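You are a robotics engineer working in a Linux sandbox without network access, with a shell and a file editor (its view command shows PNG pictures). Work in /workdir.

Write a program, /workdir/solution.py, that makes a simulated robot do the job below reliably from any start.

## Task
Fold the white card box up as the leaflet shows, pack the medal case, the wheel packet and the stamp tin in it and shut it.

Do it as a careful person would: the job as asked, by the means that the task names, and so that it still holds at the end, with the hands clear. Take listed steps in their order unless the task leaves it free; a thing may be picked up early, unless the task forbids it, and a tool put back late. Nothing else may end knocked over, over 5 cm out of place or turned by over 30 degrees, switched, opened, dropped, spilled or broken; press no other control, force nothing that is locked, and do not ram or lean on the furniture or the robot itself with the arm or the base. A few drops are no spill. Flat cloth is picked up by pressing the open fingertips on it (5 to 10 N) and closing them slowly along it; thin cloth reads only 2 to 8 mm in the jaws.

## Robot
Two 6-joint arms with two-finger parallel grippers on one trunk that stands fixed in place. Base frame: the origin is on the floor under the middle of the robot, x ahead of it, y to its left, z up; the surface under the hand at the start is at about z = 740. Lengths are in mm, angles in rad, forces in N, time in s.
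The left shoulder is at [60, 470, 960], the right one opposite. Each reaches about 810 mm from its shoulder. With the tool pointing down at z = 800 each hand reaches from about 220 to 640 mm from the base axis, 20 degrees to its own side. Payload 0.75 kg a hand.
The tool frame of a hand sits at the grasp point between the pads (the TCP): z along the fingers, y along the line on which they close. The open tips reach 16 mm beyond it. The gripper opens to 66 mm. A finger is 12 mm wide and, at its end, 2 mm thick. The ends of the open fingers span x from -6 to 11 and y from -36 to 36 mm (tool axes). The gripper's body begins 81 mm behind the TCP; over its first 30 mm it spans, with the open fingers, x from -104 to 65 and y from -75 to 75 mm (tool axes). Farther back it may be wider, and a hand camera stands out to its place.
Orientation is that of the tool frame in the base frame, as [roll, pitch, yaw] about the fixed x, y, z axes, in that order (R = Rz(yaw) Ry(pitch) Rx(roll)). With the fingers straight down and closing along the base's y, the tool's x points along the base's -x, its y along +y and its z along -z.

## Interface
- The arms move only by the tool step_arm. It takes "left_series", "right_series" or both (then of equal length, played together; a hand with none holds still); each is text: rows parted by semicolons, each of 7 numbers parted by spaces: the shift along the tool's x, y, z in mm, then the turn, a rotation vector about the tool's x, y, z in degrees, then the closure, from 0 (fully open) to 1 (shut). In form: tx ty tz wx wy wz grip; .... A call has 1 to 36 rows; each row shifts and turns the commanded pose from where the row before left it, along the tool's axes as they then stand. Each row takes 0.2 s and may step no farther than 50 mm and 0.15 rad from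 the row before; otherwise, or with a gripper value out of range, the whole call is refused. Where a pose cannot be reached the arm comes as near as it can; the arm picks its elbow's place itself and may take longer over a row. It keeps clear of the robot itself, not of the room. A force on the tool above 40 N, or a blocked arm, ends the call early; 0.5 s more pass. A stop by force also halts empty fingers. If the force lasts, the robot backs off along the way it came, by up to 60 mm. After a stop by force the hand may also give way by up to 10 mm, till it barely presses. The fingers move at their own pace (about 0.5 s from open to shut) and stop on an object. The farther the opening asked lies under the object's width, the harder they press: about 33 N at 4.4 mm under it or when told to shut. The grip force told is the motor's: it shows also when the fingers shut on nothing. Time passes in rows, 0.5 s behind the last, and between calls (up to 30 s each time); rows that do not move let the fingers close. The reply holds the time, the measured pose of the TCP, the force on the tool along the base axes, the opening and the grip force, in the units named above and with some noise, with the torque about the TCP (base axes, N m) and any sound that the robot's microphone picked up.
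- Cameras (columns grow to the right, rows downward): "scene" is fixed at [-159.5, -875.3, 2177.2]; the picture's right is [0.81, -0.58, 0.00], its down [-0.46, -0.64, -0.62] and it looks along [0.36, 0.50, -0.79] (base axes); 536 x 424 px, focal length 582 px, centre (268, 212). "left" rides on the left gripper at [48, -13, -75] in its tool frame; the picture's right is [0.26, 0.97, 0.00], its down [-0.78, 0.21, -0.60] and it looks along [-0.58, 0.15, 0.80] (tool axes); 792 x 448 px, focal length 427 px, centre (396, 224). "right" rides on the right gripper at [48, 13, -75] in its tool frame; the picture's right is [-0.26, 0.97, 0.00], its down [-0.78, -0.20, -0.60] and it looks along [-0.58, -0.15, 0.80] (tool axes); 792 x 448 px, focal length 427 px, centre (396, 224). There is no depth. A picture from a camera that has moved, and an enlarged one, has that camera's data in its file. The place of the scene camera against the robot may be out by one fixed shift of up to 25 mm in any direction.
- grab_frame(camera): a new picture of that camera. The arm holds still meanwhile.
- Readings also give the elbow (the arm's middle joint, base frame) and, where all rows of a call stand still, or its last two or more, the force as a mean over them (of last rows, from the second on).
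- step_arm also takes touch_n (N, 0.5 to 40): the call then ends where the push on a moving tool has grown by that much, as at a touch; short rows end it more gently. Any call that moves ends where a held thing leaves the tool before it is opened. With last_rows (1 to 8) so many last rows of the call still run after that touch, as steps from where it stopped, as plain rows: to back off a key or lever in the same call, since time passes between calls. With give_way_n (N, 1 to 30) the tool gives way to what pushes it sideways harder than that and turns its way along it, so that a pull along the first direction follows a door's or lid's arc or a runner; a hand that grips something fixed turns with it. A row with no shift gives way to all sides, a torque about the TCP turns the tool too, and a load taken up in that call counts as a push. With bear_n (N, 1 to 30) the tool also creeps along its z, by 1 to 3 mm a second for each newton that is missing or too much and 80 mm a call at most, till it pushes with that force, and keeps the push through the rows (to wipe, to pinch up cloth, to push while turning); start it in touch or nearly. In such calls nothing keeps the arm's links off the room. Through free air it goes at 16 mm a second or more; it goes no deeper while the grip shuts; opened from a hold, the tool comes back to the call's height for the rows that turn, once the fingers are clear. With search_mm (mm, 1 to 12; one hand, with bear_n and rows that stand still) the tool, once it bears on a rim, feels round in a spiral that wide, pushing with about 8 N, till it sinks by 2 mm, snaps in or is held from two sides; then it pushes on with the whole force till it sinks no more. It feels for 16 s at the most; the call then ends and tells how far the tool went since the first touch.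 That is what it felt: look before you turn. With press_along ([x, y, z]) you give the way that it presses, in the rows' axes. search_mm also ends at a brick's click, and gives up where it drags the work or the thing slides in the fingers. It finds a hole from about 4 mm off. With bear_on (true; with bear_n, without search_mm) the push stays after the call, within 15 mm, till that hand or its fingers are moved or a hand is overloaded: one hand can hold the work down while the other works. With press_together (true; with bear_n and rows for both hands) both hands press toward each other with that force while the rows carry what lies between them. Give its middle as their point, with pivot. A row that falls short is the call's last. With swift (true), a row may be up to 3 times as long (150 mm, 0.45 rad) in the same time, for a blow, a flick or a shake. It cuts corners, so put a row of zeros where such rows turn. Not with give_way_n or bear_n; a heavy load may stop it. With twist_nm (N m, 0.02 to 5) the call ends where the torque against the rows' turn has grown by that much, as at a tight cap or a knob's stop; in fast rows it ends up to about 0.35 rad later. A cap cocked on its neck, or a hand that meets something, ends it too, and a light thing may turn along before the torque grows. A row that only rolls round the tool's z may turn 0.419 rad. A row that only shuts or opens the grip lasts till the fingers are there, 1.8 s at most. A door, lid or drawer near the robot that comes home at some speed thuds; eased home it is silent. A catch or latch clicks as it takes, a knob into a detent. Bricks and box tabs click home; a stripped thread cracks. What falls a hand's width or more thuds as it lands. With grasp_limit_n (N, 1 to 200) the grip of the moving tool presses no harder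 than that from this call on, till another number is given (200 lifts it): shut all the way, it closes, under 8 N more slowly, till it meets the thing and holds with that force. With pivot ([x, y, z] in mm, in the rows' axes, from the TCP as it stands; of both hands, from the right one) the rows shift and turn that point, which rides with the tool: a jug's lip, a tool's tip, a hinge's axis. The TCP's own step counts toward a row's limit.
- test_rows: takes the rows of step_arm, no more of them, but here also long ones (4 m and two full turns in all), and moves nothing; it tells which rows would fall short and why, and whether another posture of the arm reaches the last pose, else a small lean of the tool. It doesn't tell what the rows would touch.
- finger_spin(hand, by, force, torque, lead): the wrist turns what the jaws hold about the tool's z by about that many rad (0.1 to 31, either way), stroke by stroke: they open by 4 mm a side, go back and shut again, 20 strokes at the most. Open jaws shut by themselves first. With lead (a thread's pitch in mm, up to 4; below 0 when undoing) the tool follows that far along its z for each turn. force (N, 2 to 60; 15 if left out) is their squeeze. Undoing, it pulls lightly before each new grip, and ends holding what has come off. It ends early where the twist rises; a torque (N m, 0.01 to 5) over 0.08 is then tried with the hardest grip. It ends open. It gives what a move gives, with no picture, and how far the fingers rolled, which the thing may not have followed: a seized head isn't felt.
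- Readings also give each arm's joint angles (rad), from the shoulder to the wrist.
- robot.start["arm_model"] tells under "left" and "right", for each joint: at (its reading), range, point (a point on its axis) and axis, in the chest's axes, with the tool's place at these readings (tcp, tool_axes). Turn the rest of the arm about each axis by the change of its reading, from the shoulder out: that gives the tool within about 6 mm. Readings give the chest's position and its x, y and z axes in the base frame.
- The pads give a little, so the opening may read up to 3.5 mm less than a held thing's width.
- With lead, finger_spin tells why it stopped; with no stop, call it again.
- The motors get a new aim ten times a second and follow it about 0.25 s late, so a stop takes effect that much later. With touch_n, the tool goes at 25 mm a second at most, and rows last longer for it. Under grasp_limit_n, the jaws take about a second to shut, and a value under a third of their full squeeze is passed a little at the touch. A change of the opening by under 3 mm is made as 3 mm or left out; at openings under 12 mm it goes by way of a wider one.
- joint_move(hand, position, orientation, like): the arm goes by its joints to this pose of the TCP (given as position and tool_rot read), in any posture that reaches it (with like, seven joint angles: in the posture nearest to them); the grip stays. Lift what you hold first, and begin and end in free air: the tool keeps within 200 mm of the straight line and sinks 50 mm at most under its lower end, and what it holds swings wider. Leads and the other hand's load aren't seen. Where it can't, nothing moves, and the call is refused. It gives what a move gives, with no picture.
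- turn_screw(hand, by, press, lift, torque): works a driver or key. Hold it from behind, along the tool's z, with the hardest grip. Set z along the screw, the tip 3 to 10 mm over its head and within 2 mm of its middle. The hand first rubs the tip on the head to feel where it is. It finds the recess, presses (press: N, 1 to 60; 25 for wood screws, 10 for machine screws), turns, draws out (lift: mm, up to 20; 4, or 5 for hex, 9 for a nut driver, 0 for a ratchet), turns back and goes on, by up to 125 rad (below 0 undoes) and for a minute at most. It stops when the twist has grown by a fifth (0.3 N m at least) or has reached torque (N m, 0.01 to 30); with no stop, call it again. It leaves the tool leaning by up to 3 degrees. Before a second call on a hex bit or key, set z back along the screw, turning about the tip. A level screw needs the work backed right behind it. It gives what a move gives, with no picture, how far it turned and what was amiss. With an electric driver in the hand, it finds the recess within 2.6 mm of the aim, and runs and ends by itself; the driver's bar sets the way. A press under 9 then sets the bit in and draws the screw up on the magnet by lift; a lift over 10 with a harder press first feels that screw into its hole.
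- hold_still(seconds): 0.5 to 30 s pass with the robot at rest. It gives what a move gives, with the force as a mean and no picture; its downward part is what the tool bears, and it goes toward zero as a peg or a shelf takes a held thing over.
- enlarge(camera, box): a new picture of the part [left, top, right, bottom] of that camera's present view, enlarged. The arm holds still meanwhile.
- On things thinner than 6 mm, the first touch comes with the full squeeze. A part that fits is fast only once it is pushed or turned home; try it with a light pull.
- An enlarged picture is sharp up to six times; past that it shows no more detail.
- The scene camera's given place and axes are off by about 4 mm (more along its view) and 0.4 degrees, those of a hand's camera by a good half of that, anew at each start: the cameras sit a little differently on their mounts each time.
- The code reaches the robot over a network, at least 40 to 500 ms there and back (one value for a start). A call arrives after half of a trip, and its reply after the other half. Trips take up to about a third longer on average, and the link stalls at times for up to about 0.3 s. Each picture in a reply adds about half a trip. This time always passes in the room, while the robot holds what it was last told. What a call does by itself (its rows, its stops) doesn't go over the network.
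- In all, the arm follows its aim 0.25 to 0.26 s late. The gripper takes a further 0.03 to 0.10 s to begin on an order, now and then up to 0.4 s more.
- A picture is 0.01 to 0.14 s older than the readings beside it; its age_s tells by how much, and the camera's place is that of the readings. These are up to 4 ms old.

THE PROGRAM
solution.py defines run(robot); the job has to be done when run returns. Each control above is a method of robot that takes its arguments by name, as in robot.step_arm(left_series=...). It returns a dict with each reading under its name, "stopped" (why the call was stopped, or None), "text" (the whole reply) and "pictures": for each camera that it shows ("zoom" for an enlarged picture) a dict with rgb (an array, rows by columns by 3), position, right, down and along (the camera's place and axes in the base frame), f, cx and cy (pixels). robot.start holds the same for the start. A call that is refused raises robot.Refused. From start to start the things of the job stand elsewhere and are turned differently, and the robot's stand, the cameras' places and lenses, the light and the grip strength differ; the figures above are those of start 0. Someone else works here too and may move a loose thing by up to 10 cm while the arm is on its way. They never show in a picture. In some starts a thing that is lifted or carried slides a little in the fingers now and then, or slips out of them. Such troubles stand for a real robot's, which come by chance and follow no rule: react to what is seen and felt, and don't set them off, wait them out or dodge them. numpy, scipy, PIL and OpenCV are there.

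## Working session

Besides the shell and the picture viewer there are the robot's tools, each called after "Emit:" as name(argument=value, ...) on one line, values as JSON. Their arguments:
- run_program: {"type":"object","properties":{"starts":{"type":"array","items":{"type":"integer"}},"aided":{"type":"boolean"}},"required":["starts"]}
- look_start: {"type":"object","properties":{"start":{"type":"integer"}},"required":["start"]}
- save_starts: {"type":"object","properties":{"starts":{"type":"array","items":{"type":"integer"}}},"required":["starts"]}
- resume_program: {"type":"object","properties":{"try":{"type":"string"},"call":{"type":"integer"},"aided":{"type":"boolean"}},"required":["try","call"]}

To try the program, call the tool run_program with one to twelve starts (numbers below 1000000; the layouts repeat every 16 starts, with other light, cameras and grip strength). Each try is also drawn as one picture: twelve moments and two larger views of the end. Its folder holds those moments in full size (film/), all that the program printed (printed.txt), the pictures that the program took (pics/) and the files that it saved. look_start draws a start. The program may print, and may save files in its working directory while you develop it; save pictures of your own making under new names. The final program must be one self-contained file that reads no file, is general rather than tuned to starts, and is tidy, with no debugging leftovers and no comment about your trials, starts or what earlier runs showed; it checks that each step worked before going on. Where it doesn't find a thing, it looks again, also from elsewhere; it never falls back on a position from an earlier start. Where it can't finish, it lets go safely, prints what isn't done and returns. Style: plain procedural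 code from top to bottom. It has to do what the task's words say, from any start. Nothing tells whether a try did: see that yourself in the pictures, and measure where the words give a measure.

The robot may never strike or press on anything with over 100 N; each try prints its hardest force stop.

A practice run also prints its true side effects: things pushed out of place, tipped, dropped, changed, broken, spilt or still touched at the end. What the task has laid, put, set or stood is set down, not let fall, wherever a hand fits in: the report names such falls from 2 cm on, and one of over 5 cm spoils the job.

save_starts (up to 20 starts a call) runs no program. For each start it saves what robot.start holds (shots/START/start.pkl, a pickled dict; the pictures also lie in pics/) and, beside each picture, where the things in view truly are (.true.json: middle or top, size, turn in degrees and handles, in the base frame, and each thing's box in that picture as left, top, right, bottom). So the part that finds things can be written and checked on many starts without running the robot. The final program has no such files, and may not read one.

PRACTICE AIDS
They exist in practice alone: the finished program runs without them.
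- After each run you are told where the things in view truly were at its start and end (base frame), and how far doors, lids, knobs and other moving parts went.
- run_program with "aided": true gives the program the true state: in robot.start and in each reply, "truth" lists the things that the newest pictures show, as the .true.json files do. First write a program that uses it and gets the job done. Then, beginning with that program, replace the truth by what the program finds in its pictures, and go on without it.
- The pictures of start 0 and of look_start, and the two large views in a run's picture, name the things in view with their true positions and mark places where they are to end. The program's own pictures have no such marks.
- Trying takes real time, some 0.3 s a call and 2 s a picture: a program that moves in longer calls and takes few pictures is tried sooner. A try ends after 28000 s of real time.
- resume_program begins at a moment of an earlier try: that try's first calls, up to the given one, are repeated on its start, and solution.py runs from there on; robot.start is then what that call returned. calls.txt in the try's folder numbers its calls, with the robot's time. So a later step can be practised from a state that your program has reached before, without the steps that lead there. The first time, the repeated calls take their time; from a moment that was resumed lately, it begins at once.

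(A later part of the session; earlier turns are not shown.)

View /workdir/pics/a.png

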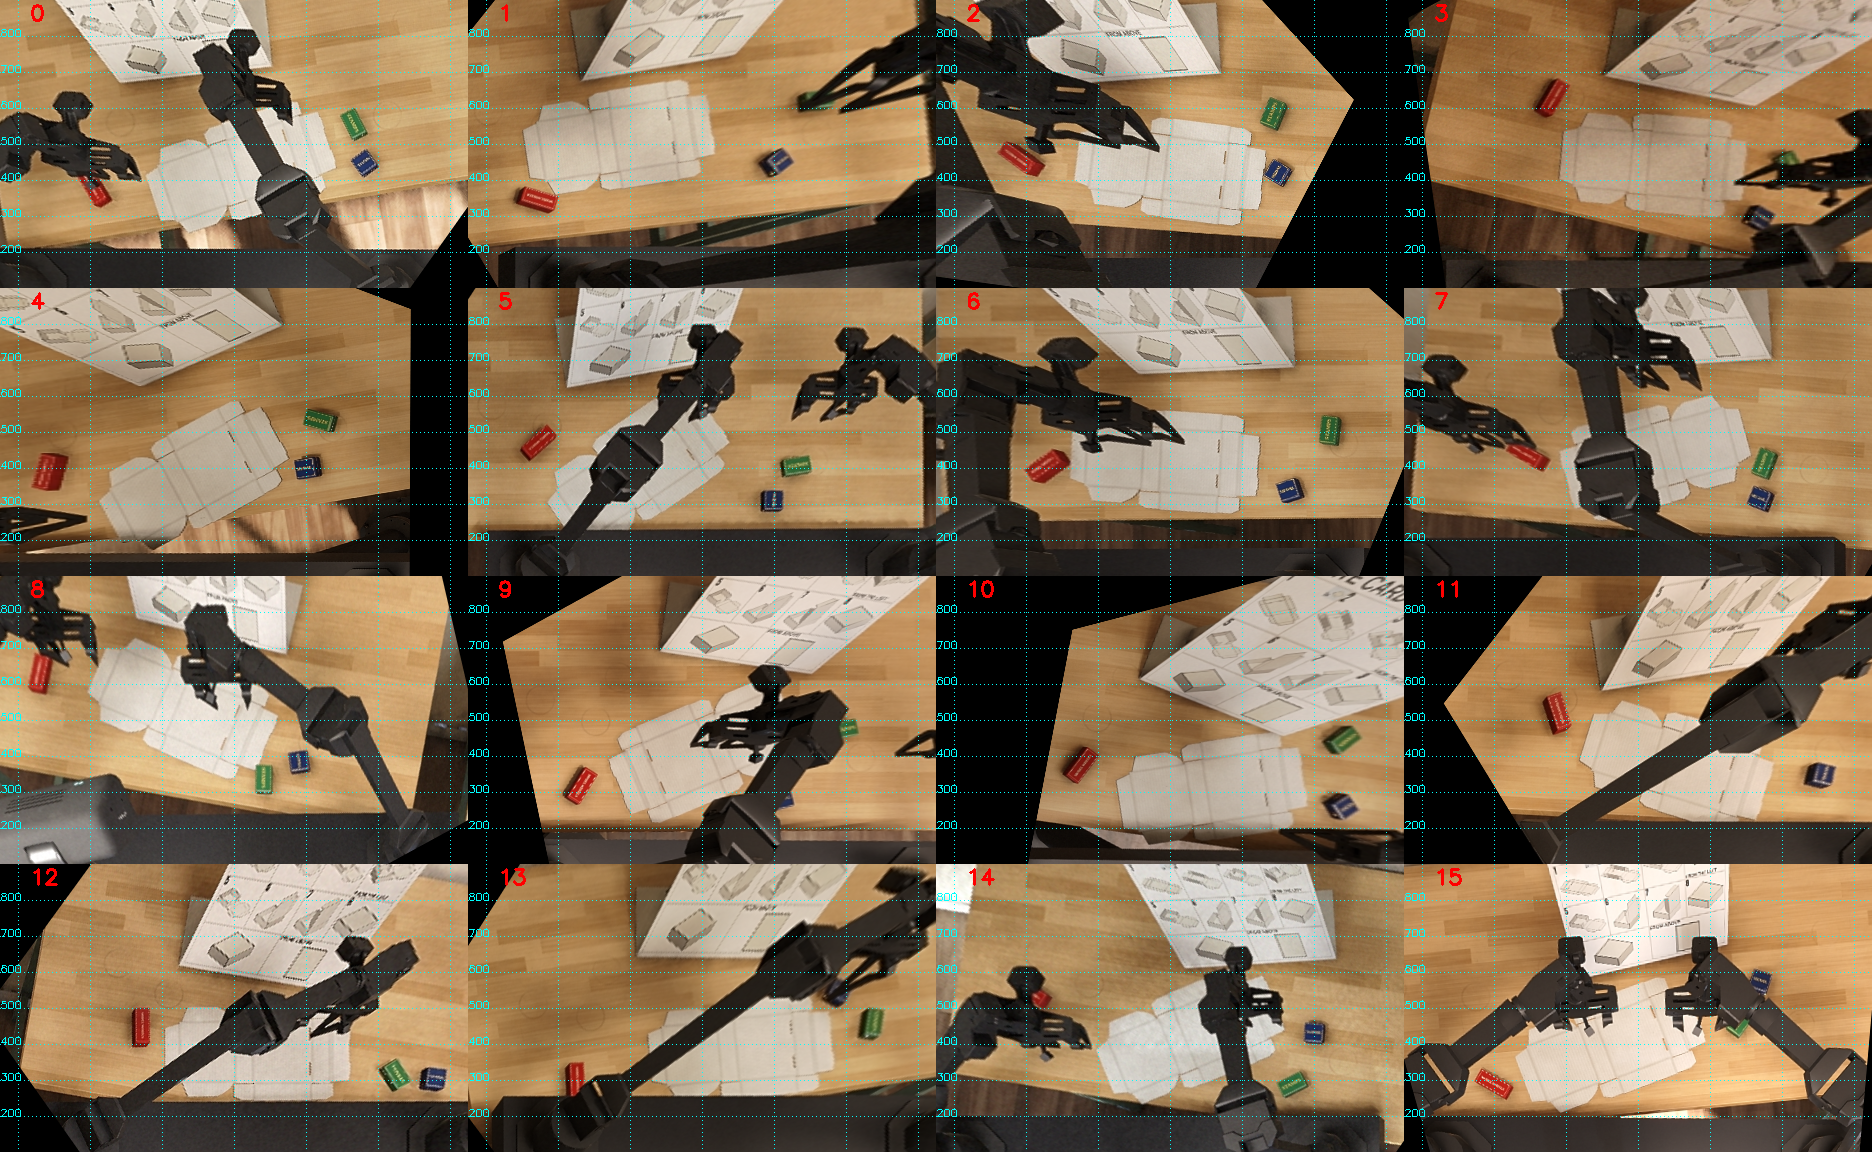

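```bash
cd /workdir/dev; python3 - <<'E'
s=open('x_lib.py').read()
a=s.index("    opts=[(abs(side)*.05,axes(lean(side,Y),r*X))"); b=s.index("; print(name,'%.0f %.0f'")
s=s[:a]+'''    opts=[(abs(side)*.05,axes(lean(side,Y),r*X)) for side in range(-45,46,9) for r in(1,-1)]; plans=[]
    for F in HANDS:
        c,T,sw=choose(F,opts,lambda T:[(pose(T,0,0,10),[]),(pose(T,top),[]),(pose(T,0,0,10,60),[])]); B=other_hand(F)
        c2,grip,_=choose_hold(B,[(0,vec(*p,0)) for p in spots],[],sw); plans.append((c+c2,c,c2,T,grip,F,B))
    _,c,c2,T,grip,F,B=min(plans,key=lambda p:p[0]); print(F,end=' ')'''+s[b:]
open('x_lib.py','w').write(s)
t=open('x1.py').read(); open('x1.py','w').write(s+t[t.index('def run('):].replace('vec(400,-60*m','vec(410,30*m').replace('[(x*s,165) for x in(-40,0,40)]','[(x*s,y) for x in(-50,-10) for y in(152,165)]'))
E
./mk.sh x1.py 059_start0 cal; python3 dry.py v | grep  'side\|Err\|pry\|dry'
```

```text
pry 0 13
left side+ 10 inf [-0.   -0.59 -0.81] None
TypeError: cannot unpack non-iterable NoneType object
pry 0 13
left side+ 10 inf [-0.   -0.59 -0.81] Noneresume 059_start0 ['52', '121.3', 's', 'step_arm'] 121.3
```

```bash
cd /workdir/dev; sed -i 's/vec(410,30\*m/vec(405,-115*m/' x1.py;  ./mk.sh x1.py 059_start0 cal; python3 dry.py v | grep  'side\|Err\|pry\|dry'
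```

```text
dry ok 173.90000000000003
pry 0 2
right side+ 12 0 [ 0.    0.71 -0.71] (array([-50., 152.,   0.]), array([ 0.09, -0.15, -0.98]))
right side- 27 1 [ 0.  0. -1.] (array([ 10., 165.,   0.]), array([-0.  , -0.17, -0.98]))resume 059_start0 ['52', '121.3', 's', 'step_arm'] 121.3
```

Emit:
resume_program(try="059_start0", call=52, aided=true)

```text
start 0: the program crashed; ended at 215 s after 29 calls; force stops 0; side effects: sale box lid is still touched; picture: runs/072_start0/film.png
truly, at the start (base frame, mm): white card box middle [442.0, -85.0, 741.0], turned 19.0 degrees; medal case middle [433.0, -365.0, 750.0], turned 126.0 degrees; wheel packet middle [363.0, 377.0, 750.0], turned -149.0 degrees; stamp tin middle [539.0, -335.0, 749.0], turned -153.0 degrees; white card box left front ear middle [372.0, -222.0, 741.0], turned to -0.0 degrees (shut 90.0, open 0.0); white card box inner wall middle [493.0, -236.0, 741.0], turned to 0.0 degrees (shut 90.0, open 0.0); white card box wall top middle [485.0, -211.0, 741.0], turned to -0.0 degrees (shut 90.0, open 0.0); white card box left lid wing middle [280.0, 82.0, 741.0], turned to 0.0 degrees (shut 90.0, open 0.0); white card box front wall middle [476.0, -185.0, 741.0], turned to -0.0 degrees (shut 90.0, open 0.0); white card box left back ear middle [304.0, -20.0, 741.0], turned to 0.0 degrees (shut 90.0, open 0.0); white card box lid middle [376.0, 111.0, 741.0], turned to 0.0 degrees (shut 90.0, open 0.0); white card box back wall middle [408.0, 16.0, 741.0], turned to -0.0 degrees (shut 90.0, open 0.0); white card box left side middle [337.0, -120.0, 741.0], turned to 0.0 degrees (shut 90.0, open 0.0); white card box lid flap middle [346.0, 202.0, 741.0], turned to 0.0 degrees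 (shut 90.0, open 0.0); white card box right front ear middle [581.0, -151.0, 741.0], turned to -0.0 degrees (shut 90.0, open 0.0); white card box right lid wing middle [471.0, 146.0, 741.0], turned to 0.0 degrees (shut 90.0, open 0.0)
truly, at the end (base frame, mm): white card box middle [428.0, -108.0, 764.0], turned 9.0 degrees; medal case middle [433.0, -365.0, 750.0], turned 126.0 degrees; white card box inside top [428.0, -106.0, 765.0], turned 9.0 degrees; wheel packet middle [363.0, 377.0, 750.0], turned -149.0 degrees; stamp tin middle [539.0, -335.0, 749.0], turned -153.0 degrees; white card box lid middle [398.0, 94.0, 741.0], turned to 11.8 degrees (shut 90.0, open 0.0); white card box left lid wing middle [298.0, 82.0, 742.0], turned to 0.7 degrees (shut 90.0, open 0.0); white card box back wall middle [413.0, -5.0, 746.0], turned to -2.6 degrees (shut 90.0, open 0.0); white card box left back ear middle [304.0, -22.0, 747.0], turned to 0.0 degrees (shut 90.0, open 0.0); white card box lid flap middle [384.0, 189.0, 742.0], turned to 0.0 degrees (shut 90.0, open 0.0); white card box right lid wing middle [497.0, 112.0, 742.0], turned to 0.0 degrees (shut 90.0, open 0.0); white card box right back ear middle [522.0, 11.0, 748.0], turned to 0.0 degrees (shut 90.0, open 0.0); white card box left side middle [319.0, -124.0, 764.0], turned to 0.0 degrees (shut 90.0, open 0.0); white card box right side middle [538.0, -91.0, 764.0], turned to 0.0 degrees (shut 90.0, open 0.0); white card box front wall middle [444.0, -211.0, 781.0], turned to 0.0 degrees (shut 90.0, open 0.0); white card box left front ear middle [335.0, -229.0, 781.0], turned to 0.0 degrees (shut 90.0, open 0.0)
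truly, parts that move: white card box left front ear turns from 90 (shut) to 0 (open) degrees: -0 at the start, -0 to -0 on the way, 0 at the end; white card box inner wall turns from 90 (shut) to 0 (open) degrees: 0 at the start, 0 to 0 on the way, -0 at the end; white card box wall top turns from 90 (shut) to 0 (open) degrees: -0 at the start, -0 to -0 on the way, -0 at the end; white card box left lid wing turns from 90 (shut) to 0 (open) degrees: 0 at the start, 0 to 2.2 on the way, 0.7 at the end; white card box front wall turns from 90 (shut) to 0 (open) degrees: -0 at the start, -0 to -0 on the way, 0 at the end; white card box left back ear turns from 90 (shut) to 0 (open) degrees: 0 at the start, 0 to 0 on the way, 0 at the end; white card box lid turns from 90 (shut) to 0 (open) degrees: 0 at the start, 0 to 46.3 on the way, 11.8 at the end; white card box back wall turns from 90 (shut) to 0 (open) degrees: -0 at the start, -2.6 to -0 on the way, -2.6 at the end
  box [442. -84.] 19 
  slide left 0
  slide right 0
   [-2.6  0.3 -0.8] [-1.2 -5.8  0.6]
  (side+~1)  box [ 428. -109.] 9 
saved a 147.7
pry 0 2
  dn [-0.9  2.1 -0.5] in [ 1.2 -1.   0.2] 4:3 [ 1.5 -1.3 -1.8] 10:9 [ 1.5 -0.8 -2. ] 20:19 [ 1.9 -0.8 -1.6] 34:33 [ 2.  -0.9 -0.1] 48:46 [ 2.1  1.3 -1.9] 46
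  (side+~1)  box [ 428. -109.] 9 lid=20
saved b 203.3
left side+ inf 1 False (array([-50., 165.,   0.]), array([ 0.21,  0.37, -0.91]))
  tilt 12/-3 9
Traceback (most recent call last):
  File "solution.py", line 1216, in run
    state['folds'].setdefault('lid',25); wedge(name,50,B,F,[(x*s,y) for x in(-50,-10) for y in(152,165)]); cheat()
                                         ~~~~~^^^^^^^^^^^^^^^^^^^^^^^^^^^^^^^^^^^^^^^^^^^^^^^^^^^^^^^^^^^
  File "solution.py", line 1206, in wedge
    go(F,pose(T,0,0,12,80)); move(F,pose(T,0,0,12)); trim(F); o='  '
         ~~~~^^^^^^^^^^^^^
  File "solution.py", line 1198, in pose
    p,r,i=outside(name,a,48,y*-s); p=c0+Qb@(p-c0); tip=p+10*T[:,2]+(7+out)*s*X+up*UP
                                                            ~^^^^^
TypeError: 'NoneType' object is not subscriptable
```

```bash
cd /workdir/dev; cat >> x_lib.py <<'E'
def carry(goal,B):
    start=state['box']; way=np.r_[(goal-start)[:2],wrap(goal[2]-start[2])]; f={'flap':max(0,30-state['folds']['lid'])}
    P=lambda r,op=0,back=0: pinch(f,'flap',(0,305),-Y,r,op,back=back)
    r,_=best(B,(1,-1),lambda r:[({},P(r)),({},carried(P(r),goal))],LID)
    go(B,P(r,40,70)); trim(B); move(B,P(r,40)); move(B,P(r)); print('  carry',opn(B))
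    move(B,*[carried(P(r),start+way*s) for s in np.linspace(.2,1,5)]); state['box']=goal; move(B,P(r,40)); move(B,P(r,40,70))
E
cat x_lib.py > x1.py; cat >> x1.py <<'E'
def run(robot):
    load(robot); cheat(); flip=abs(state['box'][2])>1.5; B,F=('right','left') if flip else ('left','right'); m=-1 if flip else 1
    pry(B,F,-m,top=66); state['folds']['lid']=30; cheat()
    if state['folds']['lid']<10: return
    carry(vec(405,-115*m,np.pi*flip),B); cheat(); save('b')
    for name,s in(('side+',1),('side-',-1)):
        wedge(name,50,B,F,[(x*s,y) for x in(-50,-10) for y in(152,165)]); cheat()
    save('c')
E
./mk.sh x1.py 059_start0 cal; python3 dry.py v | grep  'side\|Err\|pry\|dry'
```

```text
dry ok 167.70000000000002
pry 1 2
right side+ 12 0 [ 0.    0.71 -0.71] (array([-50., 152.,   0.]), array([ 0.09, -0.15, -0.98]))
right side- 17 1 [ 0.  0. -1.] (array([ 10., 165.,   0.]), array([-0.09, -0.15, -0.98]))resume 059_start0 ['52', '121.3', 's', 'step_arm'] 121.3
```

Emit:
resume_program(try="059_start0", call=52, aided=true)

```text
start 0: the program ran to its end; ended at 295 s after 56 calls; force stops 0; side effects: none; picture: runs/073_start0/film.png
truly, at the start (base frame, mm): white card box middle [442.0, -85.0, 741.0], turned 19.0 degrees; medal case middle [433.0, -365.0, 750.0], turned 126.0 degrees; wheel packet middle [363.0, 377.0, 750.0], turned -149.0 degrees; stamp tin middle [539.0, -335.0, 749.0], turned -153.0 degrees; white card box left front ear middle [372.0, -222.0, 741.0], turned to -0.0 degrees (shut 90.0, open 0.0); white card box inner wall middle [493.0, -236.0, 741.0], turned to 0.0 degrees (shut 90.0, open 0.0); white card box wall top middle [485.0, -211.0, 741.0], turned to -0.0 degrees (shut 90.0, open 0.0); white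 card box left lid wing middle [280.0, 82.0, 741.0], turned to 0.0 degrees (shut 90.0, open 0.0); white card box front wall middle [476.0, -185.0, 741.0], turned to -0.0 degrees (shut 90.0, open 0.0); white card box left back ear middle [304.0, -20.0, 741.0], turned to 0.0 degrees (shut 90.0, open 0.0); white card box lid middle [376.0, 111.0, 741.0], turned to 0.0 degrees (shut 90.0, open 0.0); white card box back wall middle [408.0, 16.0, 741.0], turned to -0.0 degrees (shut 90.0, open 0.0); white card box left side middle [337.0, -120.0, 741.0], turned to 0.0 degrees (shut 90.0, open 0.0); white card box lid flap middle [346.0, 202.0, 741.0], turned to 0.0 degrees (shut 90.0, open 0.0); white card box right front ear middle [581.0, -151.0, 741.0], turned to -0.0 degrees (shut 90.0, open 0.0); white card box right lid wing middle [471.0, 146.0, 741.0], turned to 0.0 degrees (shut 90.0, open 0.0)
truly, at the end (base frame, mm): white card box middle [390.0, -123.0, 743.0], turned -5.0 degrees; medal case middle [433.0, -365.0, 750.0], turned 126.0 degrees; white card box inside top [390.0, -122.0, 744.0], turned -5.0 degrees; wheel packet middle [363.0, 377.0, 750.0], turned -149.0 degrees; stamp tin middle [539.0, -335.0, 749.0], turned -153.0 degrees; white card box inner wall middle [375.0, -283.0, 742.0], turned to -0.0 degrees (shut 90.0, open 0.0); white card box wall top middle [378.0, -256.0, 742.0], turned to -0.0 degrees (shut 90.0, open 0.0); white card box front wall middle [380.0, -229.0, 742.0], turned to -0.3 degrees (shut 90.0, open 0.0); white card box lid flap middle [417.0, 169.0, 795.0], turned to 0.6 degrees (shut 90.0, open 0.0); white card box right front ear middle [490.0, -241.0, 743.0], turned to 1.1 degrees (shut 90.0, open 0.0); white card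 box left side middle [280.0, -113.0, 743.0], turned to -0.0 degrees (shut 90.0, open 0.0); white card box left lid wing middle [309.0, 90.0, 767.0], turned to 1.3 degrees (shut 90.0, open 0.0); white card box right side middle [500.0, -134.0, 743.0], turned to 0.2 degrees (shut 90.0, open 0.0)
truly, parts that move: white card box left front ear turns from 90 (shut) to 0 (open) degrees: -0 at the start, -0 to -0 on the way, -0 at the end; white card box inner wall turns from 90 (shut) to 0 (open) degrees: 0 at the start, 0 to 0 on the way, -0 at the end; white card box wall top turns from 90 (shut) to 0 (open) degrees: -0 at the start, -0 to -0 on the way, -0 at the end; white card box left lid wing turns from 90 (shut) to 0 (open) degrees: 0 at the start, 0 to 1.3 on the way, 1.3 at the end; white card box front wall turns from 90 (shut) to 0 (open) degrees: -0 at the start, -0.3 to -0 on the way, -0.3 at the end; white card box left back ear turns from 90 (shut) to 0 (open) degrees: 0 at the start, 0 to 0 on the way, 0 at the end; white card box lid turns from 90 (shut) to 0 (open) degrees: 0 at the start, 0 to 65.5 on the way, 19.5 at the end; white card box back wall turns from 90 (shut) to 0 (open) degrees: -0 at the start, -3.4 to -0 on the way, -1.7 at the end
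  box [442. -84.] 19 
pry 1 2
  dn [-0.1  0.5 -0.8] in [ 0.9 -0.6 -0.8] 4:3 [ 1.4 -1.2 -3.1] 10:10 [ 1.6 -0.9 -1.3] 20:19 [ 1.5 -0.4 -2.6] 34:35 [ 1.9 -2.4  1.2] 66:66 [ 8.1  3.  -8.9] 66
  box [442. -84.] 19 lid=31 wing-=1
  plan left 3.7 -1
  carry 1.7/33N
  (side+~1)  box [ 402. -117.] 0 lid=31 wing-=1
saved b 197.7
right side+ 11 0 [ 0.    0.71 -0.71] (array([-50., 152.,   0.]), array([ 0.09, -0.15, -0.98]))
  tilt 18/-2 15
   0:0/14 [ 7.3 -6.5  2.9] 15:0/17 [ 6.5 -7.4  3.9] 30:0/20 [ 7.1 -8.5  4.9] 45:0/23 [ 10.  -11.6   4.9] 60:1/24 [ 15.3 -17.    5. ]
  box [ 390. -122.] -5 back=-2 front ear+=1 lid=24 wing-=1
right side- 39 1 [ 0.  0. -1.] (array([ 10., 165.,   0.]), array([-0.  , -0.17, -0.98]))
  tilt 14/-2 11
   0:0/14 [-0.2 -0.3  0.2] 15:0/14 [ 6.9 -0.3  1.4] 30:0/14 [13.1 -1.2  2.5] 45:0/14 [11.5 -1.   2.4] 60:0/14 [11.6 -1.2  3.9]
  box [ 390. -122.] -5 back=-2 front ear+=1 lid=14 wing-=1
saved c 295.1
```

```bash
cd /workdir; ls; ls dev; wc -l dev/*.py
```

```text
__pycache__
dev
pics
runs
shots
solution.py
start0
tools_truth.py
L.py
a_base.py
b_model.py
c_vision.py
cal3.py
carve.py
d_motion.py
dbg.py
dry.py
e_box.py
f_fold.py
mk.sh
old
ortho.py
sheet.py
stiff.py
t.py
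x1.py
x2.py
x3.py
x4.py
x_lib.py
   894 dev/L.py
    95 dev/a_base.py
    91 dev/b_model.py
   180 dev/c_vision.py
    32 dev/cal3.py
    16 dev/carve.py
   197 dev/d_motion.py
    83 dev/dbg.py
    36 dev/dry.py
   171 dev/e_box.py
    77 dev/f_fold.py
    15 dev/ortho.py
    12 dev/sheet.py
    14 dev/stiff.py
    10 dev/t.py
   328 dev/x1.py
    15 dev/x2.py
    11 dev/x3.py
    19 dev/x4.py
   320 dev/x_lib.py
  2616 total
```

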